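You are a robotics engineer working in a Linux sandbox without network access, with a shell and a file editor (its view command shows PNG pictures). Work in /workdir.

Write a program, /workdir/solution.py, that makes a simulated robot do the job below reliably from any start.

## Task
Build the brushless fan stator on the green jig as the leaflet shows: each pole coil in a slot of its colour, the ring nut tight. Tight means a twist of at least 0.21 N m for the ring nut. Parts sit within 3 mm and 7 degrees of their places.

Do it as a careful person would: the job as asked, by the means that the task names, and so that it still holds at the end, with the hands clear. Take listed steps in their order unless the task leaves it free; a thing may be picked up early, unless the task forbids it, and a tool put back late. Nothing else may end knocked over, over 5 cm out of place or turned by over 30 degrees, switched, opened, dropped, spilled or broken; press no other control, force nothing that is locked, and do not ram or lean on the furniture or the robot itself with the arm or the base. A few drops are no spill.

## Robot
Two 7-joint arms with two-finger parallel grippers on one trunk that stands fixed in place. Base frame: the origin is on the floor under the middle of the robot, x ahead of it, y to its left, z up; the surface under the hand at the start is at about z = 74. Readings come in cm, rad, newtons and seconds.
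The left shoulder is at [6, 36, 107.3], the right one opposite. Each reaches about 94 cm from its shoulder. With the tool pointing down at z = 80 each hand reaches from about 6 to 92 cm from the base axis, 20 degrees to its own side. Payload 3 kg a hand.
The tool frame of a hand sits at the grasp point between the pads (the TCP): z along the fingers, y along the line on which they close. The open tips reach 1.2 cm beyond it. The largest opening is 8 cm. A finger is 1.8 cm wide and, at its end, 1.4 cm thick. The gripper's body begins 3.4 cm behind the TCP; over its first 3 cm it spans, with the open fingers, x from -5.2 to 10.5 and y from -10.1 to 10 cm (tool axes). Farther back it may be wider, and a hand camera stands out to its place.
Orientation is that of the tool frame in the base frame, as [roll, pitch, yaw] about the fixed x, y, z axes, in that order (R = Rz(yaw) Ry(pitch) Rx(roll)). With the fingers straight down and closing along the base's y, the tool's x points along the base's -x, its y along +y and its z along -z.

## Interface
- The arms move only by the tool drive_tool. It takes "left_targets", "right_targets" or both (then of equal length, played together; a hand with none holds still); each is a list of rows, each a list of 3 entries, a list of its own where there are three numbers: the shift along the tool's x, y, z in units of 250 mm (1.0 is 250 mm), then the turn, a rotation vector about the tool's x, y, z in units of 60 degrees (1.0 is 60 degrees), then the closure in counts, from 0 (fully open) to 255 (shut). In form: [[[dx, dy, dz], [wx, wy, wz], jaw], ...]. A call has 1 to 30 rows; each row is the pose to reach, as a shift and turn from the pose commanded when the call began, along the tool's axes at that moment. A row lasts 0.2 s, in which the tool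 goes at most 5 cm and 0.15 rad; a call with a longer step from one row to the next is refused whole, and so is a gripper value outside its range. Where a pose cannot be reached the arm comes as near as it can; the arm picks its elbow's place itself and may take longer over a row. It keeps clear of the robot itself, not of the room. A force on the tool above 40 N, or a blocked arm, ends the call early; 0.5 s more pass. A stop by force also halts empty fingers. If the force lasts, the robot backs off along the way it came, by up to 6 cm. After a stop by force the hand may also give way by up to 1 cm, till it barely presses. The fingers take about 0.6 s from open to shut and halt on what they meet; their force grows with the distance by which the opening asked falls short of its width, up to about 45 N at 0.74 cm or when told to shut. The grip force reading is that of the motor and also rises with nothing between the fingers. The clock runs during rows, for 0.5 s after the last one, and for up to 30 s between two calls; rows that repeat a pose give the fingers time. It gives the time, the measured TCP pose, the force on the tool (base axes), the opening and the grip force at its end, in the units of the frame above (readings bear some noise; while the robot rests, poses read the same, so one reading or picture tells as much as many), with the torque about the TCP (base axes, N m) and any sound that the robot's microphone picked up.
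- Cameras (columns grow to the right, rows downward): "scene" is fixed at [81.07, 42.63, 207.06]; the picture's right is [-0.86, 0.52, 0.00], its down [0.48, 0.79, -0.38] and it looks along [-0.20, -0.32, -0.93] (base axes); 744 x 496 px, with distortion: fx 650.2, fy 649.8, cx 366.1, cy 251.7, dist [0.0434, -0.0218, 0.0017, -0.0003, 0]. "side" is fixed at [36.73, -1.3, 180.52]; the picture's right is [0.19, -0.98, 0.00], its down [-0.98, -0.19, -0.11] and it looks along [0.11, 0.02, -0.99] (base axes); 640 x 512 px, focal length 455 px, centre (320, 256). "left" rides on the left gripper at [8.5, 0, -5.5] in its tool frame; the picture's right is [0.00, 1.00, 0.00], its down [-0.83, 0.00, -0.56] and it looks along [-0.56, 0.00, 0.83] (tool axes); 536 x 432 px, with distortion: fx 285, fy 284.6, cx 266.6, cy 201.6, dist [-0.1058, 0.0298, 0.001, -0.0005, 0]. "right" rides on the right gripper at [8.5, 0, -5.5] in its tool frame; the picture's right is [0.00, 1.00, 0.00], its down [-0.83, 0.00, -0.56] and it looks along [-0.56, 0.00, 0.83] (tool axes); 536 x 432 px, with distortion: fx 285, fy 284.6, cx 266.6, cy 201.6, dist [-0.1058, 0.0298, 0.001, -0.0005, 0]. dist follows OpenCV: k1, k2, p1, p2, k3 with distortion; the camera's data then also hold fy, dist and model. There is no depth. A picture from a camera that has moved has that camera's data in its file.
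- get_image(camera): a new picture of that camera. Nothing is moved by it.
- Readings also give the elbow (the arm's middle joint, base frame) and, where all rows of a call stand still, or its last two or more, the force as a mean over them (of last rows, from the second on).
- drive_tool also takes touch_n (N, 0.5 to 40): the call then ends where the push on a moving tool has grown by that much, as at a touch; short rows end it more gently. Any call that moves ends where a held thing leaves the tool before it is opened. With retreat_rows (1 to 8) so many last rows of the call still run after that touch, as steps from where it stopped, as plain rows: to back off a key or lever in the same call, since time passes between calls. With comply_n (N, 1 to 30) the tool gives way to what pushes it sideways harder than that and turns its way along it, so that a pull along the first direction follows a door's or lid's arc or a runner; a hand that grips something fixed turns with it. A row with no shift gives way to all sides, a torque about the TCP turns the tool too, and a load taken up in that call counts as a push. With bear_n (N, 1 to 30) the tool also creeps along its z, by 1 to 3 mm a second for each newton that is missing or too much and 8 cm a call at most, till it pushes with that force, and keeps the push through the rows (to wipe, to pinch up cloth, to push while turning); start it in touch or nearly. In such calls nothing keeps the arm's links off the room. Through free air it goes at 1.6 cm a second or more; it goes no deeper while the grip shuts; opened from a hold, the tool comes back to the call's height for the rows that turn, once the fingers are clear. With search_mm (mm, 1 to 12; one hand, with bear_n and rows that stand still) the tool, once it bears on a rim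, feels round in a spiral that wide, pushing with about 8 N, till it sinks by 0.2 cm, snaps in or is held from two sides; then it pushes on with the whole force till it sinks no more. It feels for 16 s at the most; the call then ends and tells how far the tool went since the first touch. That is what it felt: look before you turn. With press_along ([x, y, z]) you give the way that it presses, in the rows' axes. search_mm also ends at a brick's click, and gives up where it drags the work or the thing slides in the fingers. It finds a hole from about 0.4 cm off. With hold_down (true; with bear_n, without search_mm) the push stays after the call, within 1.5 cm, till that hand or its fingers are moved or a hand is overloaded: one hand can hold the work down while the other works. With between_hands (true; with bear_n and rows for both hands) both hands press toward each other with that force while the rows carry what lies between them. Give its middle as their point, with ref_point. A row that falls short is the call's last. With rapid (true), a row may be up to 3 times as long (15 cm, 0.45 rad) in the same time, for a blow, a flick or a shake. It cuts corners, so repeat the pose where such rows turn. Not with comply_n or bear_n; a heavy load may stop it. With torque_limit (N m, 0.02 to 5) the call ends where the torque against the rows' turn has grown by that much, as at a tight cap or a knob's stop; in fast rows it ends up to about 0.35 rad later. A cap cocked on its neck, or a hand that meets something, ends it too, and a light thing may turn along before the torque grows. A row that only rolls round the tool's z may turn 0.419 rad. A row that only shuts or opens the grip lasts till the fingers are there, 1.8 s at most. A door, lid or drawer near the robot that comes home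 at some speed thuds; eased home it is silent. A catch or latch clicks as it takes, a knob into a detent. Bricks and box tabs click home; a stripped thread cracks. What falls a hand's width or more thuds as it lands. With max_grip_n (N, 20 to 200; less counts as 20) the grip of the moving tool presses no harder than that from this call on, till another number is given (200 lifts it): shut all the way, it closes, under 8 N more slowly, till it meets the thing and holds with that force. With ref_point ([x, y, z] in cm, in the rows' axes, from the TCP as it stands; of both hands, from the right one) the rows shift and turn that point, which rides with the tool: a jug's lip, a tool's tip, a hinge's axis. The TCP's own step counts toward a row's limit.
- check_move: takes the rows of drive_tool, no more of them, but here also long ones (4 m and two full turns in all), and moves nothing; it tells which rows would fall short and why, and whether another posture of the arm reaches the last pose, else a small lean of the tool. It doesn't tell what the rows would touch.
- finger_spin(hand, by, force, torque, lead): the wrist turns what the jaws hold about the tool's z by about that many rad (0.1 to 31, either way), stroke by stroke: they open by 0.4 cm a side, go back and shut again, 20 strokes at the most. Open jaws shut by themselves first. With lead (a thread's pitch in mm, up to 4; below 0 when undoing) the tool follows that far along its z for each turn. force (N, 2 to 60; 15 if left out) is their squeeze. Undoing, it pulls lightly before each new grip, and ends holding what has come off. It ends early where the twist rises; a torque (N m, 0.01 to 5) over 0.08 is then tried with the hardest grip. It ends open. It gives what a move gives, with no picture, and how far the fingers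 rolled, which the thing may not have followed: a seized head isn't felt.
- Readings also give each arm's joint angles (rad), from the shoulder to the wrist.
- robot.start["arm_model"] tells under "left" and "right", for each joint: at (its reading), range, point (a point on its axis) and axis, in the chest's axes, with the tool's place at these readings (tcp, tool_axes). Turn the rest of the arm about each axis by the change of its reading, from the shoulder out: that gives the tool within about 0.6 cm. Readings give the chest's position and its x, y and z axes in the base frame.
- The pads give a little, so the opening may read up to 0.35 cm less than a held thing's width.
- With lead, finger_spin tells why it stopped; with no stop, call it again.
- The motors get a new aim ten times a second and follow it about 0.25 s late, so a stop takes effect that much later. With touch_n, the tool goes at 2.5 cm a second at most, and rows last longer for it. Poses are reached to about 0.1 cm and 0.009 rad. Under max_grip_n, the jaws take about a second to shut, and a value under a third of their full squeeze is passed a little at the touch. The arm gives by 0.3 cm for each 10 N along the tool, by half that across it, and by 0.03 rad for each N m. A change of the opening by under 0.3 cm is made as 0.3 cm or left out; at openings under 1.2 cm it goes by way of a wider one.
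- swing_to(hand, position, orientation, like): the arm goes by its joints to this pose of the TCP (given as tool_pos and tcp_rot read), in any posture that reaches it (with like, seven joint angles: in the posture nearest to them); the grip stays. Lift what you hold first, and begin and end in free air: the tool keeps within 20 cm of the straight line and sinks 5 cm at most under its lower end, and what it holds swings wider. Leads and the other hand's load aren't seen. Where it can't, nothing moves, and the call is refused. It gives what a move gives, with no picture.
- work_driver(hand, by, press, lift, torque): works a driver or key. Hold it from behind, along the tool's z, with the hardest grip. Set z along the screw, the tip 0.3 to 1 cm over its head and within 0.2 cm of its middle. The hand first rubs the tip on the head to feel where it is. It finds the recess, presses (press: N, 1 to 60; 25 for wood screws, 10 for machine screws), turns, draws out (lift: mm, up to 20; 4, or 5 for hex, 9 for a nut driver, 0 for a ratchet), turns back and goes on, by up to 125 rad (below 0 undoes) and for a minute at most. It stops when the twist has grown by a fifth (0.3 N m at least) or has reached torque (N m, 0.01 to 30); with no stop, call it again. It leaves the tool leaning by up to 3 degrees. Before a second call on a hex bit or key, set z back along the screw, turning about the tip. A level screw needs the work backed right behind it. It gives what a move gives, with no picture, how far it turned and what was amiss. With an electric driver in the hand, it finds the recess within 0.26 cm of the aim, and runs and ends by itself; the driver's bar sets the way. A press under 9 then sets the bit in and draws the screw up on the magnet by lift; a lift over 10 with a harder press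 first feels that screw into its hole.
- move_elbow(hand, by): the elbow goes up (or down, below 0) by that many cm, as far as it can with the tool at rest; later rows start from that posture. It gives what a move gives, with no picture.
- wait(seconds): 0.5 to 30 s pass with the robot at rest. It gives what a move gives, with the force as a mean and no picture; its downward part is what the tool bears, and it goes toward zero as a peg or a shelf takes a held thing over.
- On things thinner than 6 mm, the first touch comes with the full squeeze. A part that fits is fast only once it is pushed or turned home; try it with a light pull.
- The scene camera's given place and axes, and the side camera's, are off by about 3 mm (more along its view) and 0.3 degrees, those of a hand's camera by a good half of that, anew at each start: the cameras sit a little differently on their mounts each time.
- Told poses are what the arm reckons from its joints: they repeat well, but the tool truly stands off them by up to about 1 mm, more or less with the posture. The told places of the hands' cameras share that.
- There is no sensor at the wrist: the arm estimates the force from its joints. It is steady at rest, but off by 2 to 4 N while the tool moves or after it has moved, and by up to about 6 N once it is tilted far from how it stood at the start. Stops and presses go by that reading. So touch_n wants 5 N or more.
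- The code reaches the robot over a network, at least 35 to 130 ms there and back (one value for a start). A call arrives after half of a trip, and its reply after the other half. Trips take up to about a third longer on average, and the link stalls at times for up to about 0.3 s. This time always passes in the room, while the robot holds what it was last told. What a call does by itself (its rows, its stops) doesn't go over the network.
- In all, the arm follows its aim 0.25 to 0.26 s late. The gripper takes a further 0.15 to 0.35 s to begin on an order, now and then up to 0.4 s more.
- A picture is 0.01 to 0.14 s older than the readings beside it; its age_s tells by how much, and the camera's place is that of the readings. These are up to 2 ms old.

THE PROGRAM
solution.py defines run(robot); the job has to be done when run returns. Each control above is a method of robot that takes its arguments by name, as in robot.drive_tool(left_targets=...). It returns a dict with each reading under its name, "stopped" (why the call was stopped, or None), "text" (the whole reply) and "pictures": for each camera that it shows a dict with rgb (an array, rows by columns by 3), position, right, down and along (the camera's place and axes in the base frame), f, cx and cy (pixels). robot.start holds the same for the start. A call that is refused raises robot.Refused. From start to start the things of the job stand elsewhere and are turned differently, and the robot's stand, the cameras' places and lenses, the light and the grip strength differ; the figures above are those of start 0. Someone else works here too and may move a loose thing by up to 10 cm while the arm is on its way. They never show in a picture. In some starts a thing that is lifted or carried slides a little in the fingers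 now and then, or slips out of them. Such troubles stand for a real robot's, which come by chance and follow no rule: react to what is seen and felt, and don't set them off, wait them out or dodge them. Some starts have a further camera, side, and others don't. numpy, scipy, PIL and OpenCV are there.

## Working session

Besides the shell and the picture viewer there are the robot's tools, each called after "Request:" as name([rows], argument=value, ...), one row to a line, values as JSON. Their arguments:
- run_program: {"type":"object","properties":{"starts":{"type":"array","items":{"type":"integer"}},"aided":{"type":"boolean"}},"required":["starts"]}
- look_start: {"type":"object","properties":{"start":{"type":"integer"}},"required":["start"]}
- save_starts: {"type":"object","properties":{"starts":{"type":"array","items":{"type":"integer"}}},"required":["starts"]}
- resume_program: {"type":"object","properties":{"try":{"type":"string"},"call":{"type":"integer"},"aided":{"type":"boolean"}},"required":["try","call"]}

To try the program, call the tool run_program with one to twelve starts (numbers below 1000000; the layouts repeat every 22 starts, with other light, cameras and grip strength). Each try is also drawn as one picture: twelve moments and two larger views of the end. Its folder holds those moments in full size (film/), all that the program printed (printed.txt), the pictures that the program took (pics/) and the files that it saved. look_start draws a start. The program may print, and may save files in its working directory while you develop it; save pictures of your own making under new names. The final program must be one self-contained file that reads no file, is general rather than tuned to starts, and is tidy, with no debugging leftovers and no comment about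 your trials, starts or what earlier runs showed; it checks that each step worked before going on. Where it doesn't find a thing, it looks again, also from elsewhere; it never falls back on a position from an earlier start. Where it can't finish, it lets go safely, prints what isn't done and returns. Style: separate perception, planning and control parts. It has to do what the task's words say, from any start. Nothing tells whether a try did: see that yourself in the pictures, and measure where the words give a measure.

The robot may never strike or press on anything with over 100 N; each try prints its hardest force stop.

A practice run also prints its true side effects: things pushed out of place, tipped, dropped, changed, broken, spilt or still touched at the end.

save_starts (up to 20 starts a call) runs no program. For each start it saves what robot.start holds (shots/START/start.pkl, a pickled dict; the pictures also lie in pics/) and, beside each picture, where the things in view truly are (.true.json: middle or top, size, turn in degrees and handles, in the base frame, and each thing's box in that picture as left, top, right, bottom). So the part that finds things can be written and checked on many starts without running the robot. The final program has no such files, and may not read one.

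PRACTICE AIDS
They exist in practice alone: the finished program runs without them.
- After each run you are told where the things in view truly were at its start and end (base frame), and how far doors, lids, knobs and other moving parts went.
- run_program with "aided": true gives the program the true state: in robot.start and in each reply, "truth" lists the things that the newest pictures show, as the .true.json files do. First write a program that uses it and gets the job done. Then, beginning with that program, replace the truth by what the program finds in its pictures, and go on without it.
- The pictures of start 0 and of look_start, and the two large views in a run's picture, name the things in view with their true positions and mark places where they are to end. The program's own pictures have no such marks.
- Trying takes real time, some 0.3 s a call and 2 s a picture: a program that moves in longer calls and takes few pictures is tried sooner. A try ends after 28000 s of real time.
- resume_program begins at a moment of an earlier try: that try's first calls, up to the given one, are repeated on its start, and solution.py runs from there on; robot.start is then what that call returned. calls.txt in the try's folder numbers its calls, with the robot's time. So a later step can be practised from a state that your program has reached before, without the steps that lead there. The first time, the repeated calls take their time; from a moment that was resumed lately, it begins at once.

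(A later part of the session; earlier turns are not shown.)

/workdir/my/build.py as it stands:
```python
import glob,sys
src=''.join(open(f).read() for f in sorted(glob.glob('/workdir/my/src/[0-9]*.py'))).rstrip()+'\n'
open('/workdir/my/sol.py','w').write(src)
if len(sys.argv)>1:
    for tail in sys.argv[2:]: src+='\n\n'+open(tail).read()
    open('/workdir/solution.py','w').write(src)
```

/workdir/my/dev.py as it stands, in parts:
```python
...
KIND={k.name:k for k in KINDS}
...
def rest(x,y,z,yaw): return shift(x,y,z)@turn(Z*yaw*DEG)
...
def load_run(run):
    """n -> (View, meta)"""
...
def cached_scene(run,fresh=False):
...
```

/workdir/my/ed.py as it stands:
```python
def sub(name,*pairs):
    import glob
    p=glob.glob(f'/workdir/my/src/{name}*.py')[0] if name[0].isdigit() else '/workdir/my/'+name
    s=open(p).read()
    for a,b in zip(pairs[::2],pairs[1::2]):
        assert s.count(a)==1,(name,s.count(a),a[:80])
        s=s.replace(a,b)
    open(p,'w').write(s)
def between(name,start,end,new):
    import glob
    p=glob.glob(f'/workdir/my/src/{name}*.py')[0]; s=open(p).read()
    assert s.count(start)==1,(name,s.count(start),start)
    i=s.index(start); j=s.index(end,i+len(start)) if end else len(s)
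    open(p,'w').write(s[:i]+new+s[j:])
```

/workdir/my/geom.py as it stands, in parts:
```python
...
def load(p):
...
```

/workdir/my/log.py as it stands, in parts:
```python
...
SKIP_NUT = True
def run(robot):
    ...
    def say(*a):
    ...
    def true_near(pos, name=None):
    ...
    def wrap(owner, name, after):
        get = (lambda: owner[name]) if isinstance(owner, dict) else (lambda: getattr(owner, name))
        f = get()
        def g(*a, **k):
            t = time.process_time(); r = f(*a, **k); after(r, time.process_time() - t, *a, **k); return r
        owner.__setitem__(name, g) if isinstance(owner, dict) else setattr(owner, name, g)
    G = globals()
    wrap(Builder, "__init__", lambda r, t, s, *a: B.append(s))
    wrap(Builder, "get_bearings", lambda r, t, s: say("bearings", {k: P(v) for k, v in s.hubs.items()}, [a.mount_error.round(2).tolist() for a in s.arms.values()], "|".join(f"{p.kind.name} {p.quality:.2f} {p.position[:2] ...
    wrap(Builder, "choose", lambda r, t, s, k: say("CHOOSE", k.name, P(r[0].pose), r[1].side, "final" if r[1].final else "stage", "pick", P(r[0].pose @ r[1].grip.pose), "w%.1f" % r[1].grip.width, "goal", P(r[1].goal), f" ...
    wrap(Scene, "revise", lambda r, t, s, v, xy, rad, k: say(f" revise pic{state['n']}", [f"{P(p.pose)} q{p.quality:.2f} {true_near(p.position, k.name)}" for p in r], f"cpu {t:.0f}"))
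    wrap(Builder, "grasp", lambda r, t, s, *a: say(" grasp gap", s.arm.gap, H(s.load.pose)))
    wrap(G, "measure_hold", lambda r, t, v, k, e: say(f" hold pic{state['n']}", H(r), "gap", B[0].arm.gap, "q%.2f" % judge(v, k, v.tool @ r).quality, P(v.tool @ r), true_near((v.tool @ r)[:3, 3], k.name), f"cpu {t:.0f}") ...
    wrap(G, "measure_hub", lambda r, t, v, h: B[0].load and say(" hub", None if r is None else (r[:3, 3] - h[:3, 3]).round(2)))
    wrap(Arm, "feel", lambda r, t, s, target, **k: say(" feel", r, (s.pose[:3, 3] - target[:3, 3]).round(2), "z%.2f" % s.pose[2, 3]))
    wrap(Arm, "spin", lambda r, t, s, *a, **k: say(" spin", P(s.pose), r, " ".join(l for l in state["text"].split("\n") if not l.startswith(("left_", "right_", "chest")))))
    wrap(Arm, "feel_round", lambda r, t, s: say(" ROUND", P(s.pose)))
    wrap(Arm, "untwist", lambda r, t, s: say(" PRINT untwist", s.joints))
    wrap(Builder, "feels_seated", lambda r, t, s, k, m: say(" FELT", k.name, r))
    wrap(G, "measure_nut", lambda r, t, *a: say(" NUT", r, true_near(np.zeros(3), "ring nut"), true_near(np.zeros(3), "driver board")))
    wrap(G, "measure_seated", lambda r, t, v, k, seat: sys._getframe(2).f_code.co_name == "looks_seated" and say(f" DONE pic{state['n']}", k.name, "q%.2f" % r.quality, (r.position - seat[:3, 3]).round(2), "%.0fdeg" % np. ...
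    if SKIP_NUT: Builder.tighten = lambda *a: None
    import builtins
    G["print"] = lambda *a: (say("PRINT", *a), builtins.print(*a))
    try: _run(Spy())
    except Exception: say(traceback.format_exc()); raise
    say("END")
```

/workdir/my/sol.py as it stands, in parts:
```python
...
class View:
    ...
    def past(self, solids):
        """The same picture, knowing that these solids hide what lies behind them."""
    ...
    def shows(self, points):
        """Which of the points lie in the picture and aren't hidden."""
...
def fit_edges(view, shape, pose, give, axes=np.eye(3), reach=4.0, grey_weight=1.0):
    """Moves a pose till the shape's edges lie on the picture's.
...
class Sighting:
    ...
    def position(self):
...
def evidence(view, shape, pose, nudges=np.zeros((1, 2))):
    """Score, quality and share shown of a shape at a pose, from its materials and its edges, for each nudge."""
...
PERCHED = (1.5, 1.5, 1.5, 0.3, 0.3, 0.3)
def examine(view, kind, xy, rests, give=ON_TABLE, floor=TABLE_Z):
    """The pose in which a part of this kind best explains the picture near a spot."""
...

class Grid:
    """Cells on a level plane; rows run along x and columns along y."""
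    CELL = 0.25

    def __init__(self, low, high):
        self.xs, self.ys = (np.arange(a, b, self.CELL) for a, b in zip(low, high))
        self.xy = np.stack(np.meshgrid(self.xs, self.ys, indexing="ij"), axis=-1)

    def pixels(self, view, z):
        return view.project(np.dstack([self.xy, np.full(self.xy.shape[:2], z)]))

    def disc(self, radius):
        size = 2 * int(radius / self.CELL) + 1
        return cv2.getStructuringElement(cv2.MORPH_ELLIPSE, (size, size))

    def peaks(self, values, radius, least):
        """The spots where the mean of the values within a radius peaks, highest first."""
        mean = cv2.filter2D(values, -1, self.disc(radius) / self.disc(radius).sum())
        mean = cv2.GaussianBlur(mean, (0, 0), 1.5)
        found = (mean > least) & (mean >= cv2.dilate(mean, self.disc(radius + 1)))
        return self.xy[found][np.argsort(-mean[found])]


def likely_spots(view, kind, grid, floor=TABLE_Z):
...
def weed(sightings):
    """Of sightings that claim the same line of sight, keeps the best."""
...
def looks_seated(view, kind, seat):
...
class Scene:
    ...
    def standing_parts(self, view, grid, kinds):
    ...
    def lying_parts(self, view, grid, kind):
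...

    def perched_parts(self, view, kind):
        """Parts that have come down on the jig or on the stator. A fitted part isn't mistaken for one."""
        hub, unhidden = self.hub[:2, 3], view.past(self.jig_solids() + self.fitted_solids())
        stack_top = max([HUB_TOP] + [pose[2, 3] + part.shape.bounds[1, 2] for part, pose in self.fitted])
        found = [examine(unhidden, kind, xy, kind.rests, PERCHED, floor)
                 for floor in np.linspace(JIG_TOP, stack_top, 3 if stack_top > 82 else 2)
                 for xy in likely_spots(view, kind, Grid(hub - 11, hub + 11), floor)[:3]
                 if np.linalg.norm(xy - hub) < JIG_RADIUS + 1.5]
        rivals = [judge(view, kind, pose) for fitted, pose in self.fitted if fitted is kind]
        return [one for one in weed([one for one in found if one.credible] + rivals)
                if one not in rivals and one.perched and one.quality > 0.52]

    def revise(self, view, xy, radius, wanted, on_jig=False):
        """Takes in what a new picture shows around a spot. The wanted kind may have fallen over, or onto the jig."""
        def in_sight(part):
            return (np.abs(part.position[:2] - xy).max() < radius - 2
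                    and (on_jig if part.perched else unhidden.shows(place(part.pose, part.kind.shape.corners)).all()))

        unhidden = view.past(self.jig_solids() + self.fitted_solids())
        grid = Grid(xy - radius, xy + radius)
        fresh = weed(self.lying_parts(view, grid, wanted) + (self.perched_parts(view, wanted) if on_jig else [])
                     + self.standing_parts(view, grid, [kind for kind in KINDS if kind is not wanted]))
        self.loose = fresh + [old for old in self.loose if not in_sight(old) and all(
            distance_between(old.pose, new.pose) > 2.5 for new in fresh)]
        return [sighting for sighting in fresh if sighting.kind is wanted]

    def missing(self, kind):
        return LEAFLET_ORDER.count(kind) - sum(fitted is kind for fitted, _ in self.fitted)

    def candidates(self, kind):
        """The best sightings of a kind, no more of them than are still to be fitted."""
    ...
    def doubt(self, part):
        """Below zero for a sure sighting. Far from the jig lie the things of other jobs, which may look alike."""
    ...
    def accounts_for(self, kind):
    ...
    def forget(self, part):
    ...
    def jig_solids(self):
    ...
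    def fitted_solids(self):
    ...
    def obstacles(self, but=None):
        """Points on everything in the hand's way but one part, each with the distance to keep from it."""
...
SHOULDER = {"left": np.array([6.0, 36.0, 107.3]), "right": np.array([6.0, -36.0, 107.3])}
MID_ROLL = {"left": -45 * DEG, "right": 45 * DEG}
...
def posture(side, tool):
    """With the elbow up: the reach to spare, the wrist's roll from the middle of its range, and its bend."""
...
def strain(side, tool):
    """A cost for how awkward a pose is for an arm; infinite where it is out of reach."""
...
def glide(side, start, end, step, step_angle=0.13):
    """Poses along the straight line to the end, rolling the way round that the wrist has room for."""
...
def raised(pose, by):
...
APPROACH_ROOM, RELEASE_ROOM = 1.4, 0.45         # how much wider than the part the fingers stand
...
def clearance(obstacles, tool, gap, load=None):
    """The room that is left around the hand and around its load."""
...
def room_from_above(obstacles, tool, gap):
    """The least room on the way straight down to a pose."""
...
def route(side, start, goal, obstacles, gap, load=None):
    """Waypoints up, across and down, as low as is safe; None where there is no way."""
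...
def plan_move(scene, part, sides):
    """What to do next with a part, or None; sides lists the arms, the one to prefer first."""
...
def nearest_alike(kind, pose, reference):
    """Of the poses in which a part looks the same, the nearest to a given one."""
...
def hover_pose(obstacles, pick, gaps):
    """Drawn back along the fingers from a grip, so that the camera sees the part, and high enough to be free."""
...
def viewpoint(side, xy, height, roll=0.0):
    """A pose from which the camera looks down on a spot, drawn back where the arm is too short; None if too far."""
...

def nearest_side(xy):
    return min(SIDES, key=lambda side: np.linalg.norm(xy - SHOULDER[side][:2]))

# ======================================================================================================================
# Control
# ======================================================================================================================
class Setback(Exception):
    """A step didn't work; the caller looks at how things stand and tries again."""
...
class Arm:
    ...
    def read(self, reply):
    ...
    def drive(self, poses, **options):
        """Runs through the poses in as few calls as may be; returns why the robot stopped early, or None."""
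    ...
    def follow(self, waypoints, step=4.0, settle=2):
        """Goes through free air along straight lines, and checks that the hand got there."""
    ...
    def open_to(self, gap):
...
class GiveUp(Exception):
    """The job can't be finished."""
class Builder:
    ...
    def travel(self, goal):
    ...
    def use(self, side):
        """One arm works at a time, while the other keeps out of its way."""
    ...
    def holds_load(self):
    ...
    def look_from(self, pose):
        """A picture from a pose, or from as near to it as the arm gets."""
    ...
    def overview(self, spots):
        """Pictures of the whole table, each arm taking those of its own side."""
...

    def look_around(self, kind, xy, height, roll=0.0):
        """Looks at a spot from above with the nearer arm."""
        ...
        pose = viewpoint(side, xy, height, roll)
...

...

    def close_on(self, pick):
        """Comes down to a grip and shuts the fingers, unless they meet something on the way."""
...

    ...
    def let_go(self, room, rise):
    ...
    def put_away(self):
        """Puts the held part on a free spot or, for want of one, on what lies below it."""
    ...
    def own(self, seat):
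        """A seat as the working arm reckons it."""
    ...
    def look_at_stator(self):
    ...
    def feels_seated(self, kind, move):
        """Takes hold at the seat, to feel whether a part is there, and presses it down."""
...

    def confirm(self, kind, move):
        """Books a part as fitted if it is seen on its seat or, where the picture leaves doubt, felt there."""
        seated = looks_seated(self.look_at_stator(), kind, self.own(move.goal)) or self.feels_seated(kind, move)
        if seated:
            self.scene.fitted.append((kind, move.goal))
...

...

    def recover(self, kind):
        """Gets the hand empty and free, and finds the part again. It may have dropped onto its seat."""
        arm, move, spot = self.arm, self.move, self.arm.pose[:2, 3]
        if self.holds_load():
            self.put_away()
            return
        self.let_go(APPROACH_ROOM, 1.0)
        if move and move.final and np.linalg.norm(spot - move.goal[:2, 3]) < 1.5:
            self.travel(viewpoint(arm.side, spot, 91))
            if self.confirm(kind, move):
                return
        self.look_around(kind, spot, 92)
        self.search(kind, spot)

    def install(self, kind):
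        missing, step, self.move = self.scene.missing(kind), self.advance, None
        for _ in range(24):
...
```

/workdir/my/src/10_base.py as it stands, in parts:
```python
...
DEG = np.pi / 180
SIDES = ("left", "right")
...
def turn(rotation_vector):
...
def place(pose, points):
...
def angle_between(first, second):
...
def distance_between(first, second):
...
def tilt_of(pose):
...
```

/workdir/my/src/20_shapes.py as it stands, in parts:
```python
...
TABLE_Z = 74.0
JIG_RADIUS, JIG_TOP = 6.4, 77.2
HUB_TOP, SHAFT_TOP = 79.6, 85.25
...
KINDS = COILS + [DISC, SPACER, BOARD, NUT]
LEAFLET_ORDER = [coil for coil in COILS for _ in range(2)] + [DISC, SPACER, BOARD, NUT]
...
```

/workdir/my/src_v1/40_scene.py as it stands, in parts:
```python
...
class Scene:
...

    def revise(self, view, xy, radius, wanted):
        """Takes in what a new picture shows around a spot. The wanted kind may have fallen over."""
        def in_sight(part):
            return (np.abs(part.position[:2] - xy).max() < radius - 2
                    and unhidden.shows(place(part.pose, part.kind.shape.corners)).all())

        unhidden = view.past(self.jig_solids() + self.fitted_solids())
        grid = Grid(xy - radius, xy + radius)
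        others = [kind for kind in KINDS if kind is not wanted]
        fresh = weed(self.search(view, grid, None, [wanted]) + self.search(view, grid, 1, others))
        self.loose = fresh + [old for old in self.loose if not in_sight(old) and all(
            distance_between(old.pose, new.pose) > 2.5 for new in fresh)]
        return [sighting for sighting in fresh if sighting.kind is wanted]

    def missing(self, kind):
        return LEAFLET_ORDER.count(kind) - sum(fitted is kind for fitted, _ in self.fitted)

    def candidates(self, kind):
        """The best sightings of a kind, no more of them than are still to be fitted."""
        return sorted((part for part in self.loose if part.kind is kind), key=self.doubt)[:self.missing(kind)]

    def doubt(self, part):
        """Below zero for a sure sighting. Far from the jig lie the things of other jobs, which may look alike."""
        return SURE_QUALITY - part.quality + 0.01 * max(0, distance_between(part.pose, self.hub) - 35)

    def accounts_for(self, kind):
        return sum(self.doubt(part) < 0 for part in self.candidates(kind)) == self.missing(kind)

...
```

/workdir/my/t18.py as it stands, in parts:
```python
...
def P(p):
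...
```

```bash
cd /workdir/my; cat > e.py <<'E'
from ed import *
between('40','        def in_sight(part):','        unhidden = view.past(self.jig_solids() + self.fitted_solids())\n        grid','''        def in_sight(part):
            return (np.abs(part.position[:2] - xy).max() < radius - 2 and (on_jig or not part.perched)
                    and unhidden.shows(place(part.pose, part.kind.shape.corners)).all())

''')
sub('40','''            distance_between(old.pose, new.pose) > 2.5 for new in fresh)]
''','''            distance_between(old.pose, new.pose) > 2.5 for new in fresh)]
        self.loose = [part for part in self.loose if not part.perched or part in self.candidates(part.kind)]
''')
between('80','    def look_around(self','    def close_on(self','''    def look_around(self, kind, xy, height, roll=0.0, on_jig=False):
        """Looks at a spot from above, with the working arm if that reaches."""
        side = self.arm.side if viewpoint(self.arm.side, xy, height) is not None else nearest_side(xy)
        pose = viewpoint(side, xy, height, roll)
        if pose is not None:
            self.use(side)
            self.scene.revise(self.look_from(pose), xy, 0.9 * (height - TABLE_Z), kind, on_jig)

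    def search(self, kind, near):
        """Looks from more and more places, till all the parts of a kind that aren't fitted are known."""
        hub = self.scene.hub[:2, 3]
        looks = [(near, 94, 0), (near, 100, 90 * DEG)] + [(hub, 92, roll * DEG, True) for roll in (-90, 0, 90)]
        looks += [(hub + 11 * np.array([np.cos(angle), np.sin(angle)]), 97, 0) for angle in np.arange(4) * np.pi / 2]
        for look in looks:
            if self.scene.accounts_for(kind):
                return
            self.look_around(kind, *look)
        if not self.scene.accounts_for(kind):
            for view in self.overview([(42, 22), (68, 22)]):
                self.scene.revise(view, place(view.tool, Z)[:2], 40, kind)

    # Handling

    def plan(self, kind):
        """The part of this kind to take next and the move with it, or None. What lies on the jig comes first."""
        sides = self.sides()
        plans = [(part, plan_move(self.scene, part, sides)) for part in self.scene.candidates(kind)]
        return min([(part, move) for part, move in plans if move], default=None, key=lambda plan: (
            self.scene.doubt(plan[0]) > 0, not plan[0].perched, not plan[1].final, sides.index(plan[1].side)))

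    def choose(self, kind):
        """Looks for the parts of a kind as far as is needed, and plans the next move with one of them."""
        parts = self.scene.candidates(kind)
        if not any(self.scene.doubt(part) < 0 for part in parts):
            self.search(kind, parts[0].position[:2] if parts else self.scene.hub[:2, 3])
        plan = self.plan(kind)
        for roll in (0, -70 * DEG, 70 * DEG):
            if plan is None:
                for part in self.scene.candidates(kind):
                    self.look_around(kind, part.position[:2], 91, roll, part.perched)
                self.search(kind, self.scene.hub[:2, 3])
                plan = self.plan(kind)
        if plan is None:
            raise GiveUp(f"no {kind.name} was found that the hand can take")
        return plan

    def approach(self, part, move):
        """Brings the hand over a part and looks again. Returns the part as now seen, or None if it isn't as thought."""
        self.use(move.side)
        arm, gap = self.arm, move.grip.width + APPROACH_ROOM
        self.travel(hover_pose(self.scene.obstacles(), part.pose @ move.grip.pose, (arm.gap, gap)))
        arm.open_to(gap)
        self.scene.forget(part)
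        for seen in self.scene.revise(arm.look(), part.position[:2], 13, part.kind, part.perched):
            seen.pose = nearest_alike(seen.kind, seen.pose, part.pose)
            if distance_between(seen.pose, part.pose) < 1.0 and angle_between(seen.pose, part.pose) < 10 * DEG:
                pick = seen.pose @ move.grip.pose
                room = room_from_above(self.scene.obstacles(but=seen), pick, gap)
                if room > -0.25 and posture(arm.side, pick)[0] > 0.1:
                    return seen
        self.scene.mishaps.append((arm.side, part.pose @ move.grip.pose))
        self.search(part.kind, part.position[:2])
        return None

''')
between('80','    def recover(self','    def install(self','''    def recover(self, kind):
        """Gets the hand empty and free, and finds the part again. It may have dropped onto its seat."""
        arm, move, spot = self.arm, self.move, self.arm.pose[:2, 3]
        self.move = None
        if self.holds_load():
            self.put_away()
            return
        self.let_go(APPROACH_ROOM, 1.0)
        self.look_around(kind, spot, 92)
        if move and move.final and not self.scene.accounts_for(kind):
            near_seat = np.linalg.norm(spot - move.goal[:2, 3]) < 1.5
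            if self.confirm(kind, move, feel=near_seat):
                return
        self.search(kind, spot)

''')
sub('80','''    def confirm(self, kind, move):
        """Books a part as fitted if it is seen on its seat or, where the picture leaves doubt, felt there."""
        seated = looks_seated(self.look_at_stator(), kind, self.own(move.goal)) or self.feels_seated(kind, move)
''','''    def confirm(self, kind, move, feel=True):
        """Books a part as fitted if it is seen on its seat or, where the picture leaves doubt, felt there."""
        seated = looks_seated(self.look_at_stator(), kind, self.own(move.goal))
        seated = seated or (feel and self.feels_seated(kind, move))
''')
sub('log.py','lambda r, t, s, v, xy, rad, k: say(f" revise pic{state[\'n\']}",','lambda r, t, s, v, xy, rad, k, *j: say(f" revise pic{state[\'n\']}", "jig" * any(j),')
E
python3 e.py; python3 build.py
cat > t20.py <<'E'
# phantom rate of perched_parts on pictures of the stator
from t18 import *
import re
for run in sys.argv[1:]:
    sc=cached_scene(run); V,M=load_run(run); L=open(f'/workdir/runs/{run}/log.txt').read().split('\n'); goal=None; sc.loose=[]
    for l in L:
        if 'CHOOSE' in l:
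            g=[float(x) for x in re.findall(r'goal \((\S+) (\S+) (\S+)\|\S+ \S+ (\S+)\)',l)[0]]; goal=rest(*g)
        if ' DONE' in l:
            n=int(re.findall(r'pic(\d+)',l)[0]); K=KIND[re.findall(r'pic\d+ (\w+ \w+)',l)[0]]; sc.fitted.append((K,goal))
            if len(sc.fitted)<10:
                nxt=LEAFLET_ORDER[len(sc.fitted)]; t=time.time(); f=sc.perched_parts(V[n],nxt)
                print(run,n,nxt.name,[(P(p.pose),round(p.quality,2)) for p in f],'%.0fs'%(time.time()-t),flush=True)
E
python3 t20.py 017_start8 017_start12 2>&1 | grep -v Warn
```

```text
017_start8 13 red coil [] 11s
017_start8 17 yellow coil [] 0s
017_start8 22 yellow coil [] 8s
017_start8 26 blue coil [] 0s
017_start8 29 blue coil [] 8s
017_start8 33 clamp disc [('(65.5 2.4 81.56|6 14 -29)', np.float64(0.56))] 1s
017_start8 36 nylon spacer [('(64.2 5.6 83.00|-1 80 -42)', np.float64(0.73)), ('(67.5 3.4 82.19|8 58 -44)', np.float64(0.7))] 2s
017_start8 39 driver board [] 0s
017_start8 42 ring nut [] 4s
017_start12 13 red coil [] 16s
017_start12 17 yellow coil [] 4s
017_start12 20 yellow coil [] 11s
017_start12 23 blue coil [] 4s
017_start12 26 blue coil [] 8s
017_start12 29 clamp disc [('(65.9 -11.8 81.74|10 -3 -2)', np.float64(0.53))] 1s
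017_start12 32 nylon spacer [('(64.0 -9.7 82.66|-174 80 -39)', np.float64(0.73)), ('(67.5 -11.7 82.21|10 56 -43)', np.float64(0.71))] 2s
017_start12 35 driver board [] 0s
017_start12 38 ring nut [] 3s
```

```bash
cd /workdir/my; cat > e.py <<'E'
from ed import *
between('40','    def perched_parts(self','    def missing(self','''    def revise(self, view, xy, radius, wanted):
        """Takes in what a new picture shows of the table around a spot. The wanted kind may have fallen over."""
        def in_sight(part):
            return (np.abs(part.position[:2] - xy).max() < radius - 2 and not part.perched
                    and unhidden.shows(place(part.pose, part.kind.shape.corners)).all())

        unhidden = view.past(self.jig_solids() + self.fitted_solids())
        grid = Grid(xy - radius, xy + radius)
        others = [kind for kind in KINDS if kind is not wanted]
        fresh = weed(self.lying_parts(view, grid, wanted) + self.standing_parts(view, grid, others))
        self.loose = fresh + [old for old in self.loose if not in_sight(old) and all(
            distance_between(old.pose, new.pose) > 2.5 for new in fresh)]
        return [sighting for sighting in fresh if sighting.kind is wanted]

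    def revise_jig(self, views, wanted):
        """Takes in whether a part has come down on the jig or the stator, from pictures of them from several sides."""
        hub, found = self.hub[:2, 3], []
        unhidden = [view.past(self.jig_solids() + self.fitted_solids()) for view in views]
        stack_top = max([HUB_TOP] + [pose[2, 3] + kind.shape.bounds[1, 2] for kind, pose in self.fitted])
        for view, floor in itertools.product(unhidden, np.linspace(JIG_TOP, stack_top, 3 if stack_top > 82 else 2)):
            spots = likely_spots(view, wanted, Grid(hub - 11, hub + 11), floor)
            for xy in spots[np.linalg.norm(spots - hub, axis=1) < JIG_RADIUS + 1.5][:3]:
                found.append(cross_check(unhidden, examine(view, wanted, xy, wanted.rests, PERCHED, floor)))
        found = [one for one in found if one.perched and one.credible]
        self.loose = [part for part in self.loose if not part.perched] + weed(found)[:1]

''')
sub('35','''class Grid:''','''def cross_check(views, sighting):
    """A sighting brought into line with several views, and judged by all of them."""
    kind, pose = sighting.kind, sighting.pose
    for reach, view in itertools.product((5, 3, 2), views):
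        pose = fit_edges(view, kind.shape, pose, (0.1 * reach,) * 3 + (0.04 * reach,) * 3, reach=reach)
    score, quality, shown = np.hstack([evidence(view, kind.shape, pose) for view in views])
    return replace(sighting, pose=pose, score=score.mean(), quality=quality @ shown / (shown.sum() + 1e-9),
                   shown=np.median(shown))


class Grid:''')
between('80','    def look_around(self','    # Handling','''    def look_at(self, xy, height, roll=0.0):
        """A picture of a spot from above, taken with the working arm if that reaches; None if neither does."""
        for side in self.sides():
            pose = viewpoint(side, xy, height, roll)
            if pose is not None:
                self.use(side)
                return self.look_from(pose)
        return None

    def look_around(self, kind, xy, height, roll=0.0):
        view = self.look_at(xy, height, roll)
        if view:
            self.scene.revise(view, xy, 0.9 * (height - TABLE_Z), kind)

    def look_on_jig(self, kind):
        rolls = MID_ROLL[self.arm.side] + np.array([-110, 0, 110]) * DEG
        views = [self.look_at(self.scene.hub[:2, 3], 91, roll) for roll in rolls]
        self.scene.revise_jig([view for view in views if view], kind)

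    def look_all_over(self, kind):
        for view in self.overview([(42, 22), (68, 22)]):
            self.scene.revise(view, place(view.tool, Z)[:2], 40, kind)

    def search(self, kind, near):
        """Looks from more and more places, till all the parts of a kind that aren't fitted are known."""
        around_hub = place(self.scene.hub, 11 * np.array([X, Y, -X, -Y]))[:, :2]
        looks = [(self.look_around, near, 94), (self.look_around, near, 100, 90 * DEG), (self.look_on_jig,),
                 *((self.look_around, xy, 97) for xy in around_hub), (self.look_all_over,)]
        for look, *where in looks:
            if not self.scene.accounts_for(kind):
                look(kind, *where)

''')
sub('80','''self.look_around(kind, part.position[:2], 91, roll, part.perched)
''','''self.scene.forget(part)
                    self.look_around(kind, part.position[:2], 91, roll)
''','''        self.scene.forget(part)
        for seen in self.scene.revise(arm.look(), part.position[:2], 13, part.kind, part.perched):''','''        self.scene.forget(part)
        if part.perched:
            return part
        for seen in self.scene.revise(arm.look(), part.position[:2], 13, part.kind):''')
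sub('60','''

def nearest_side(xy):
    return min(SIDES, key=lambda side: np.linalg.norm(xy - SHOULDER[side][:2]))
''','')
sub('log.py','''    wrap(Builder, "grasp",''','''    wrap(Scene, "revise_jig", lambda r, t, s, v, k: say(f" JIG pic{state['n']}", [f"{P(p.pose)} q{p.quality:.2f} s{p.shown:.2f} {true_near(p.position, k.name)}" for p in s.loose if p.perched], true_near(s.hub[:3, 3] + 2 * Z, k.name), f"cpu {t:.0f}"))
    wrap(Builder, "grasp",''','''"goal", P(r[1].goal), f"cpu''','''"f%.1f" % r[1].grip.flaw, "goal", P(r[1].goal), "t%.0f>%.0f" % (np.degrees(tilt_of(r[0].pose)), np.degrees(tilt_of(r[1].goal))), f"cpu''',
'''    if SKIP_NUT:''','''    if "hook" in G: hook(B, say, P)
    if SKIP_NUT:''')
E
python3 e.py
cat > drop.py <<'E'
def hook(B, say, P):
    rng = np.random.default_rng(); count = {}; travel = Builder.travel
    def dropping(self, goal):
        arm, key = self.arm, len(self.scene.fitted) if self.scene else -1
        if not self.load or not self.move or not self.move.final or count.get(key, 0) >= 1 or self.load.kind.name not in DROP_KINDS or rng.random() > DROP_P:
            return travel(self, goal)
        way = route(arm.side, arm.pose, goal, self.scene.obstacles(), arm.gap, self.load)
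        if way is None: return travel(self, goal)
        count[key] = count.get(key, 0) + 1
        poses = [arm.pose]
        for w in way: poses += glide(arm.side, poses[-1], w, 1.5)
        near = [i for i, p in enumerate(poses) if i > 2 and np.linalg.norm(p[:2, 3] - self.scene.hub[:2, 3]) < 7.5]
        i = rng.choice(near) if near and rng.random() < DROP_DECK else rng.integers(3, len(poses))
        arm.drive(poses[1:i + 1])
        if rng.random() < DROP_TILT:
            want = raised(arm.pose, rng.uniform(2, 5))
            arm.follow([want])
            want = want @ turn(X * rng.uniform(-25, 25) * DEG) @ turn(Y * rng.uniform(-40, 40) * DEG)
            if np.isfinite(strain(arm.side, want)) and clearance(self.scene.obstacles(), want, 8, self.load) > 0.5:
                with suppress(Setback): arm.follow([want])
        say("DROP", self.load.kind.name, P(arm.pose @ self.load.pose), "r %.1f" % np.linalg.norm(arm.pose[:2, 3] - self.scene.hub[:2, 3]))
        arm.open_to(7); self.load = None
        arm.follow([raised(arm.pose, 2)]); arm.open_to(1.4)
        raise Setback("dropped on purpose")
    Builder.travel = dropping
DROP_P, DROP_DECK, DROP_TILT = 0.8, 0.4, 0.75
DROP_KINDS = [k.name for k in KINDS]
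E
cat > rep2.py <<'E'
import sys,re,glob
# stress report: what follows each drop
for run in sys.argv[1:]:
  if run[0]=='-': continue
  for f in sorted(glob.glob(f'/workdir/runs/{run}*/log.txt'),key=lambda f:int(re.findall(r'start(\d+)',f)[0])):
    L=open(f).read().split('\n'); print('==',f.split('/')[-2],L[-2][:40]); on=False; out=[]; truth=''
    for l in L:
        if ' DROP' in l or 'left the tool' in l and 'STOP' in l: on=True; out.append('\n '+l.split()[1]+' '+('DROP '+re.sub(r'\((\S+) (\S+) (\S+)\|.*\)',r'z\3',l.split('DROP ')[1]) if 'DROP' in l else 'SLIP'+l[l.index('[['):]))
        elif 'Traceback' in l or 'Error' in l or 'File ' in l or 'Stopped' in l: out.append('\n   '+l[:150])
        elif 'CHOOSE' in l and on:
            p=re.findall(r'\((\S+) (\S+) (\S+)\|',l)[0]; out.append(f" [{p[0][:-1]},{p[1][:-1]},{p[2][:-1]} {l.split()[9][0]}{'F' if ' final' in l else ''} {re.findall(r' (w\S+) ',l)[0]} {re.findall(r' t(\d+>\d+)',l)[0]}]")
        elif ' revise' in l and on: out.append('.')
        elif ' JIG' in l: q=re.findall(r' q(\S+)',l); out.append(' J'+l.split()[3][3:]+(':'+q[0] if q else '-'))
        elif 'Setback' in l and 'purpose' not in l and 'left the tool' not in l: out.append(' !'+l.split()[1]+l.split(':',1)[1][:32])
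        elif 'DONE' in l and on and float(re.findall(r' q(\S+)',l)[0])>.6 or 'FELT' in l and 'True' in l and on: on=False; out.append(' ok')
    print(''.join(out)[:2600])
E
python3 build.py run log.py drop.py
```

```text
(no output)
```

Request:
run_program(starts=[16,18,19], aided=true)

```text
start 16: the program ran to its end; ended at 968 s after 367 calls; force stops 0; side effects: none; picture: runs/019_start16/film.png
truly, at the start (base frame, cm): red pole coil middle [77.7, -25.8, 75.5], turned 91.0 degrees; yellow pole coil middle [47.7, -19.7, 75.5], turned 32.0 degrees; blue pole coil middle [60.5, -7.7, 75.5], turned 4.0 degrees; red pole coil middle [70.1, 4.3, 75.5], turned 161.0 degrees; yellow pole coil middle [51.2, 9.5, 75.5], turned 150.0 degrees; blue pole coil middle [51.2, -4.8, 75.5], turned 177.0 degrees; clamp disc middle [50.9, -41.2, 74.7], turned -107.0 degrees; nylon spacer middle [66.3, -27.6, 74.6], turned -75.0 degrees; driver board middle [74.5, -38.2, 74.7], turned 164.0 degrees; ring nut middle [71.2, -6.3, 74.7], turned -142.0 degrees; spares box lid flap middle [44.7, 16.9, 74.1], turned to 0.0 degrees (shut 90.0, open 0.0); spares box lid middle [44.7, 26.5, 74.1], turned to 0.0 degrees (shut 90.0, open 0.0); spares box right lid wing middle [34.2, 26.2, 74.1], turned to 0.0 degrees (shut 90.0, open 0.0); spares box left lid wing middle [55.2, 26.2, 74.1], turned to 0.0 degrees (shut 90.0, open 0.0); stator hub middle [65.7, -17.0, 80.0], turned -90.0 degrees; top cover middle [61.9, -62.5, 76.0], turned -90.0 degrees
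truly, at the end (base frame, cm): red pole coil middle [65.8, -21.1, 78.9], turned -87.0 degrees; yellow pole coil middle [69.2, -19.1, 78.9], turned -34.0 degrees; blue pole coil middle [62.2, -19.0, 78.9], turned -150.0 degrees; red pole coil middle [65.6, -12.9, 78.9], turned 93.0 degrees; yellow pole coil middle [62.2, -14.9, 78.9], turned 149.0 degrees; blue pole coil middle [69.3, -15.0, 78.9], turned 30.0 degrees; clamp disc middle [54.5, -29.9, 74.7], turned 108.0 degrees; nylon spacer middle [66.3, -27.6, 74.6], turned -75.0 degrees; driver board middle [74.5, -38.2, 74.7], turned 164.0 degrees; ring nut middle [71.2, -6.3, 74.7], turned -142.0 degrees; leaflet middle [76.3, 49.0, 87.3], turned -91.0 degrees; top cover middle [61.9, -62.5, 76.0], turned -90.0 degrees; rotor ring middle [76.7, -54.5, 74.8], turned -90.0 degrees; spares box left side middle [56.3, 47.2, 74.1], turned to 0.0 degrees (shut 90.0, open 0.0); wound fan stator middle [76.7, -70.5, 82.5], turned -90.0 degrees; spares box left back ear middle [56.2, 36.6, 74.1], turned to 0.0 degrees (shut 90.0, open 0.0)
truly, parts that move: spares box lid flap turns from 90 (shut) to 0 (open) degrees: 0 at the start, 0 to 0 on the way, 0 at the end; spares box lid turns from 90 (shut) to 0 (open) degrees: 0 at the start, 0 to 0 on the way, 0 at the end; spares box right lid wing turns from 90 (shut) to 0 (open) degrees: 0 at the start, 0 to 0 on the way, 0 at the end; spares box left lid wing turns from 90 (shut) to 0 (open) degrees: 0 at the start, 0 to 0 on the way, 0 at the end; spares box back wall turns from 90 (shut) to 0 (open) degrees: -0 at the start, -0 to -0 on the way, -0 at the end; spares box left back ear turns from 90 (shut) to 0 (open) degrees: 0 at the start, 0 to 0 on the way, 0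 at the end; spares box left side turns from 90 (shut) to 0 (open) degrees: 0 at the start, 0 to 0 on the way, 0 at the end; spares box left front ear turns from 90 (shut) to 0 (open) degrees: -0 at the start, -0 to -0 on the way, -0 at the end
Setback with the red coil: dropped on purpose
Setback with the red coil: dropped on purpose
Setback with the yellow coil: dropped on purpose
Setback with the blue coil: dropped on purpose
Setback with the clamp disc: dropped on purpose
Setback with the clamp disc: the left arm fell short
Setback with the clamp disc: the left arm fell short
Setback with the clamp disc: the left arm fell short
Setback with the clamp disc: the left arm fell short
Setback with the clamp disc: the left arm fell short
Setback with the clamp disc: the left arm fell short
Setback with the clamp disc: the left arm fell short
Setback with the clamp disc: the left arm fell short
Setback with the clamp disc: the left arm fell short
Setback with the clamp disc: the left arm fell short
Setback with the clamp disc: the left arm fell short
Setback with the clamp disc: the left arm fell short
Setback with the clamp disc: the left arm fell short
Setback with the clamp disc: the left arm fell short
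Setback with the clamp disc: the left arm fell short
Setback with the clamp disc: the left arm fell short
Setback with the clamp disc: the left arm fell short
Setback with the clamp disc: the left arm fell short
Setback with the clamp disc: the left arm fell short
Setback with the clamp disc: the left arm fell short
Stopped: the clamp disc couldn't be fitted. Not done: fit the clamp disc, fit the nylon spacer, fit the driver board, fit the ring nut, tighten the ring nut.

start 18: the program ran to its end; ended at 1112 s after 445 calls; force stops 0; side effects: none; picture: runs/019_start18/film.png
truly, at the start (base frame, cm): red pole coil middle [85.2, -7.6, 75.5], turned 119.0 degrees; yellow pole coil middle [53.3, -21.3, 75.5], turned -95.0 degrees; blue pole coil middle [59.6, 14.3, 75.5], turned -147.0 degrees; red pole coil middle [77.6, -4.3, 75.5], turned 34.0 degrees; yellow pole coil middle [77.5, 15.2, 75.5], turned 37.0 degrees; blue pole coil middle [85.6, 5.7, 75.5], turned -22.0 degrees; clamp disc middle [70.1, -27.3, 74.7], turned -22.0 degrees; nylon spacer middle [57.7, -29.4, 74.6], turned -114.0 degrees; driver board middle [81.9, -22.7, 74.7], turned 101.0 degrees; ring nut middle [69.8, -1.4, 74.7], turned 17.0 degrees; stator hub middle [70.7, -12.0, 80.0], turned -90.0 degrees; spares box lid flap middle [49.7, 21.9, 74.1], turned to 0.0 degrees (shut 90.0, open 0.0); spares box left lid wing middle [60.3, 31.2, 74.1], turned to 0.0 degrees (shut 90.0, open 0.0); spares box lid middle [49.7, 31.5, 74.1], turned to 0.0 degrees (shut 90.0, open 0.0); spares box left back ear middle [61.3, 41.6, 74.1], turned to 0.0 degrees (shut 90.0, open 0.0); spares box right lid wing middle [39.2, 31.2, 74.1], turned to 0.0 degrees (shut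 90.0, open 0.0)
truly, at the end (base frame, cm): red pole coil middle [70.6, -16.3, 78.9], turned -92.0 degrees; yellow pole coil middle [67.2, -10.0, 78.9], turned 150.0 degrees; blue pole coil middle [74.2, -10.0, 78.9], turned 30.0 degrees; red pole coil middle [70.6, -8.0, 78.9], turned 92.0 degrees; yellow pole coil middle [74.1, -14.1, 78.9], turned -32.0 degrees; blue pole coil middle [67.2, -14.1, 78.9], turned -150.0 degrees; clamp disc middle [70.5, -37.5, 74.7], turned -54.0 degrees; nylon spacer middle [57.7, -29.4, 74.6], turned -114.0 degrees; driver board middle [82.5, -26.2, 74.7], turned 68.0 degrees; ring nut middle [69.6, -1.1, 74.7], turned 17.0 degrees; leaflet middle [81.6, 54.0, 87.3], turned -90.0 degrees; top cover middle [66.9, -57.5, 76.0], turned -90.0 degrees; spares box left side middle [61.3, 52.2, 74.1], turned to 0.0 degrees (shut 90.0, open 0.0); spares box left back ear middle [61.3, 41.6, 74.1], turned to 0.0 degrees (shut 90.0, open 0.0); spares box left front ear middle [61.3, 62.9, 74.1], turned to -0.0 degrees (shut 90.0, open 0.0); rotor ring middle [81.7, -49.5, 74.8], turned -90.0 degrees
truly, parts that move: spares box lid flap turns from 90 (shut) to 0 (open) degrees: 0 at the start, 0 to 0 on the way, 0 at the end; spares box left lid wing turns from 90 (shut) to 0 (open) degrees: 0 at the start, 0 to 0 on the way, 0 at the end; spares box lid turns from 90 (shut) to 0 (open) degrees: 0 at the start, 0 to 0 on the way, 0 at the end; spares box left back ear turns from 90 (shut) to 0 (open) degrees: 0 at the start, 0 to 0 on the way, 0 at the end; spares box right lid wing turns from 90 (shut) to 0 (open) degrees: 0 at the start, 0 to 0 on the way, 0 at the end; spares box left side turns from 90 (shut) to 0 (open) degrees: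 0 at the start, 0 to 0 on the way, 0 at the end; spares box left front ear turns from 90 (shut) to 0 (open) degrees: -0 at the start, -0 to -0 on the way, -0 at the end; spares box back wall turns from 90 (shut) to 0 (open) degrees: -0 at the start, -0 to -0 on the way, -0 at the end
Setback with the red coil: dropped on purpose
Setback with the yellow coil: the fingers didn't get hold of it
Setback with the yellow coil: dropped on purpose
Setback with the blue coil: dropped on purpose
Setback with the blue coil: dropped on purpose
Setback with the clamp disc: dropped on purpose
Setback with the clamp disc: the right arm fell short
Setback with the clamp disc: the right arm fell short
Setback with the clamp disc: the right arm fell short
Setback with the clamp disc: the right arm fell short
Setback with the clamp disc: the right arm fell short
Setback with the clamp disc: the right arm fell short
Setback with the clamp disc: the right arm fell short
Setback with the clamp disc: the right arm fell short
Setback with the clamp disc: the right arm fell short
Setback with the clamp disc: the right arm fell short
Setback with the clamp disc: the right arm fell short
Setback with the clamp disc: the right arm fell short
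Stopped: the clamp disc couldn't be fitted. Not done: fit the clamp disc, fit the nylon spacer, fit the driver board, fit the ring nut, tighten the ring nut.

start 19: the program ran to its end; ended at 1203 s after 472 calls; force stops 0; side effects: none; picture: runs/019_start19/film.png
truly, at the start (base frame, cm): red pole coil middle [76.0, 12.8, 75.5], turned -89.0 degrees; yellow pole coil middle [55.3, 12.4, 75.5], turned 119.0 degrees; blue pole coil middle [72.6, 22.5, 75.5], turned 176.0 degrees; red pole coil middle [65.1, 16.7, 75.5], turned -141.0 degrees; yellow pole coil middle [43.1, 12.1, 75.5], turned 120.0 degrees; blue pole coil middle [54.8, 25.3, 75.5], turned 33.0 degrees; clamp disc middle [61.6, -13.3, 74.7], turned -149.0 degrees; nylon spacer middle [68.9, -6.3, 74.6], turned 11.0 degrees; driver board middle [77.5, -8.5, 74.7], turned -166.0 degrees; ring nut middle [75.6, -21.7, 74.7], turned -13.0 degrees; top cover middle [61.9, -42.5, 76.0], turned -90.0 degrees; rotor ring middle [76.7, -34.5, 74.8], turned -90.0 degrees; stator hub middle [65.7, 3.0, 80.0], turned -90.0 degrees; wound fan stator middle [76.7, -50.5, 82.5], turned -90.0 degrees; wooden stator ring middle [76.7, -50.5, 75.0], turned -90.0 degrees; spares box left lid wing middle [55.3, 46.2, 74.1], turned to 0.0 degrees (shut 90.0, open 0.0)
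truly, at the end (base frame, cm): red pole coil middle [65.6, 7.1, 78.9], turned 93.0 degrees; yellow pole coil middle [69.2, 0.9, 78.9], turned -33.0 degrees; blue pole coil middle [62.2, 1.0, 78.9], turned -151.0 degrees; red pole coil middle [65.6, -1.1, 78.9], turned -91.0 degrees; yellow pole coil middle [62.2, 5.0, 78.9], turned 149.0 degrees; blue pole coil middle [69.2, 5.0, 78.9], turned 30.0 degrees; clamp disc middle [65.7, 3.0, 80.3], turned -150.0 degrees; nylon spacer middle [65.7, 3.0, 81.6], turned 13.0 degrees; driver board middle [65.6, 3.0, 82.9], turned -90.0 degrees; ring nut middle [65.7, 3.0, 85.4], turned 85.0 degrees; wound fan stator middle [76.7, -50.5, 82.5], turned -90.0 degrees; leaflet middle [76.6, 69.0, 87.3], turned -90.0 degrees; top cover middle [61.9, -42.5, 76.0], turned -90.0 degrees; bottom cover middle [64.1, -63.0, 77.1], turned -90.0 degrees; wooden stator ring middle [76.7, -50.5, 75.0], turned -90.0 degrees; spares box left back ear middle [56.3, 56.6, 74.1], turned to 0.0 degrees (shut 90.0, open 0.0)
truly, parts that move: spares box left lid wing turns from 90 (shut) to 0 (open) degrees: 0 at the start, 0 to 0 on the way, 0 at the end; spares box lid flap turns from 90 (shut) to 0 (open) degrees: 0 at the start, 0 to 0 on the way, 0 at the end; spares box left back ear turns from 90 (shut) to 0 (open) degrees: 0 at the start, 0 to 0 on the way, 0 at the end; spares box left side turns from 90 (shut) to 0 (open) degrees: 0 at the start, 0 to 0 on the way, 0 at the end; spares box lid turns from 90 (shut) to 0 (open) degrees: 0 at the start, 0 to 0 on the way, 0 at the end; spares box right lid wing turns from 90 (shut) to 0 (open) degrees: 0 at the start, 0 to 0 on the way, 0 at the end; spares box back wall turns from 90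 (shut) to 0 (open) degrees: -0 at the start, -0 to -0 on the way, -0 at the end
Setback with the red coil: dropped on purpose
Setback with the red coil: dropped on purpose
Setback with the yellow coil: the fingers didn't get hold of it
Setback with the yellow coil: dropped on purpose
Setback with the blue coil: dropped on purpose
Setback with the blue coil: dropped on purpose
Setback with the ring nut: dropped on purpose
Setback with the ring nut: the fingers didn't get hold of it
Setback with the ring nut: the fingers didn't get hold of it
Setback with the ring nut: it isn't on its seat
The stator is built and its ring nut is tight.
```

```bash
cd /workdir/my; python3 rep2.py 019
```

```text
== 019_start16 968 c367 END

 c32 DROP red coil z87.95 r 4.4... J18-........ [82.8,18.3,75.5 - w4.3 93>29].. [82.8,18.4,75.6 - w4.4 88>44]. [74.0,12.0,76.1 1 w4.3 44>0]. [73.5,13.1,75.4 - w2.7 0>0]. [68.0,8.0,75.4 9F w2.7 0>0]. ok
 c143 DROP red coil z80.46 r 26.1. [67.6,-39.8,75.6 8 w4.3 90>6]. [62.0,-46.0,75.4 4F w2.7 0>0]. [62.3,-46.4,75.4 3F w2.7 0>0]. ok
 c186 DROP yellow coil z90.25 r 15.1. [50.5,-19.7,75.4 2F w2.7 0>0]. ok
 c234 DROP blue coil z90.18 r 3.8. [75.2,-12.8,75.5 1 w3.8 88>45]. [60.4,-7.8,75.4 4 w4.0 0>0]. [70.8,3.1,75.4 7F w2.7 0>0]. ok
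 c303 DROP clamp disc z89.43 r 6.0. [58.2,-31.1,74.7 - w5.8 180>96]. [58.2,-31.0,74.6 - w5.8 180>96]. [56.0,-32.0,76.8 - w5.8 96>20] !c328 the left arm fell short !c330 the left arm fell short !c332 the left arm fell short !c334 the left arm fell short !c336 the left arm fell short !c338 the left arm fell short !c340 the left arm fell short !c342 the left arm fell short !c344 the left arm fell short !c346 the left arm fell short !c348 the left arm fell short !c350 the left arm fell short !c352 the left arm fell short !c354 the left arm fell short !c356 the left arm fell short !c358 the left arm fell short !c360 the left arm fell short !c362 the left arm fell short !c364 the left arm fell short !c366 the left arm fell short
   963 c366 PRINT Stopped: the clamp disc couldn't be fitted. Not done: fit the clamp disc, fit the nylon spacer, fit the driver board, fit the ring nut,
== 019_start18 1112 c445 END

 c68 DROP red coil z87.52 r 4.6... [52.8,-7.5,76.0 1 w2.7 92>4]. [52.0,-8.0,75.4 2F w2.7 0>0]. ok !c136 the fingers didn't get hold of 
 c160 DROP yellow coil z92.35 r 3.6. [88.8,-18.2,75.4 - w4.0 0>0]. [88.7,-18.2,76.0 - w4.1 29>1]. [68.0,-40.0,75.4 6F w2.7 0>0]. ok
 c209 DROP blue coil z85.80 r 6.3... [85.6,5.7,75.4 - w2.7 0>0]. [74.0,10.0,75.4 -F w2.7 0>0]. ok
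 c286 DROP blue coil z83.13 r 7.0. [78.0,-0.1,75.9 - w2.7 89>41]. [77.7,-0.0,75.8 - w2.7 95>47]. [74.0,10.0,76.1 - w2.7 47>1]. [64.0,8.0,75.4 -F w2.7 0>0]. ok
 c352 DROP clamp disc z91.91 r 1.5. [71.1,-21.4,74.6 0 w5.8 179>97]. !c367 the right arm fell short. [69.2,-26.0,74.7 2 w5.8 179>95] !c374 the right arm fell short !c376 the right arm fell short !c378 the right arm fell short !c380 the right arm fell short !c382 the right arm fell short !c384 the right arm fell short. [69.1,-26.0,75.2 5 w5.8 156>84] !c389 the right arm fell short !c391 the right arm fell short !c393 the right arm fell short !c395 the right arm fell short. [69.1,-26.1,75.2 6 w5.8 158>74] !c400 the right arm fell short. [69.1,-25.9,74.6 - w5.8 179>96]. [69.1,-26.0,74.6 - w5.8 180>96]. [68.0,-28.0,76.8 1 w5.8 96>24]. [69.3,-24.9,75.1 1 w5.7 165>80]. [69.4,-24.9,74.6 1 w5.8 180>108]. [70.0,-36.0,76.6 - w5.8 108>24].
   1103 c442 PRINT Stopped: the clamp disc couldn't be fitted. Not done: fit the clamp disc, fit the nylon spacer, fit the driver board, fit the ring nut
== 019_start19 1202 c472 END

 c34 DROP red coil z89.74 r 9.9. [65.1,16.7,75.4 -F w2.7 0>0]. ok
 c90 DROP red coil z86.24 r 21.0. [79.8,27.3,75.6 - w4.2 88>20]. [70.0,34.0,75.4 -F w2.7 0>0]. ok !c131 the fingers didn't get hold of 
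 c159 DROP yellow coil z86.39 r 18.7. [55.2,18.1,75.4 1F w2.7 0>0]. ok
 c194 DROP blue coil z84.90 r 21.9... [72.6,22.4,75.4 1F w2.7 0>0]. ok
 c244 DROP blue coil z85.69 r 9.9. [72.9,13.2,75.4 - w4.4 93>45]. [72.6,13.2,75.5 - w4.2 90>46]. [74.0,16.0,76.1 1 w4.4 46>6]. [74.4,17.4,75.4 1F w2.7 0>0]. ok
 c348 DROP ring nut z90.12 r 11.9. [82.6,-15.5,75.4 7 w3.0 94>11]. !c362 the fingers didn't get hold of . [81.3,-11.4,75.4 1 w1.8 91>89]. [81.4,-11.7,75.4 - w3.0 91>12]. !c376 the fingers didn't get hold of . [83.5,-14.3,74.7 4 w2.9 0>0]. [76.0,-14.0,74.7 6F w2.9 0>0]. !c412 it isn't on its seat... J78:0.72 [65.6,2.9,84.3 - w2.9 177>95] [62.0,-12.0,75.5 - w2.9 95>23]. [62.0,-12.0,74.7 -F w2.9 0>0]. ok
```

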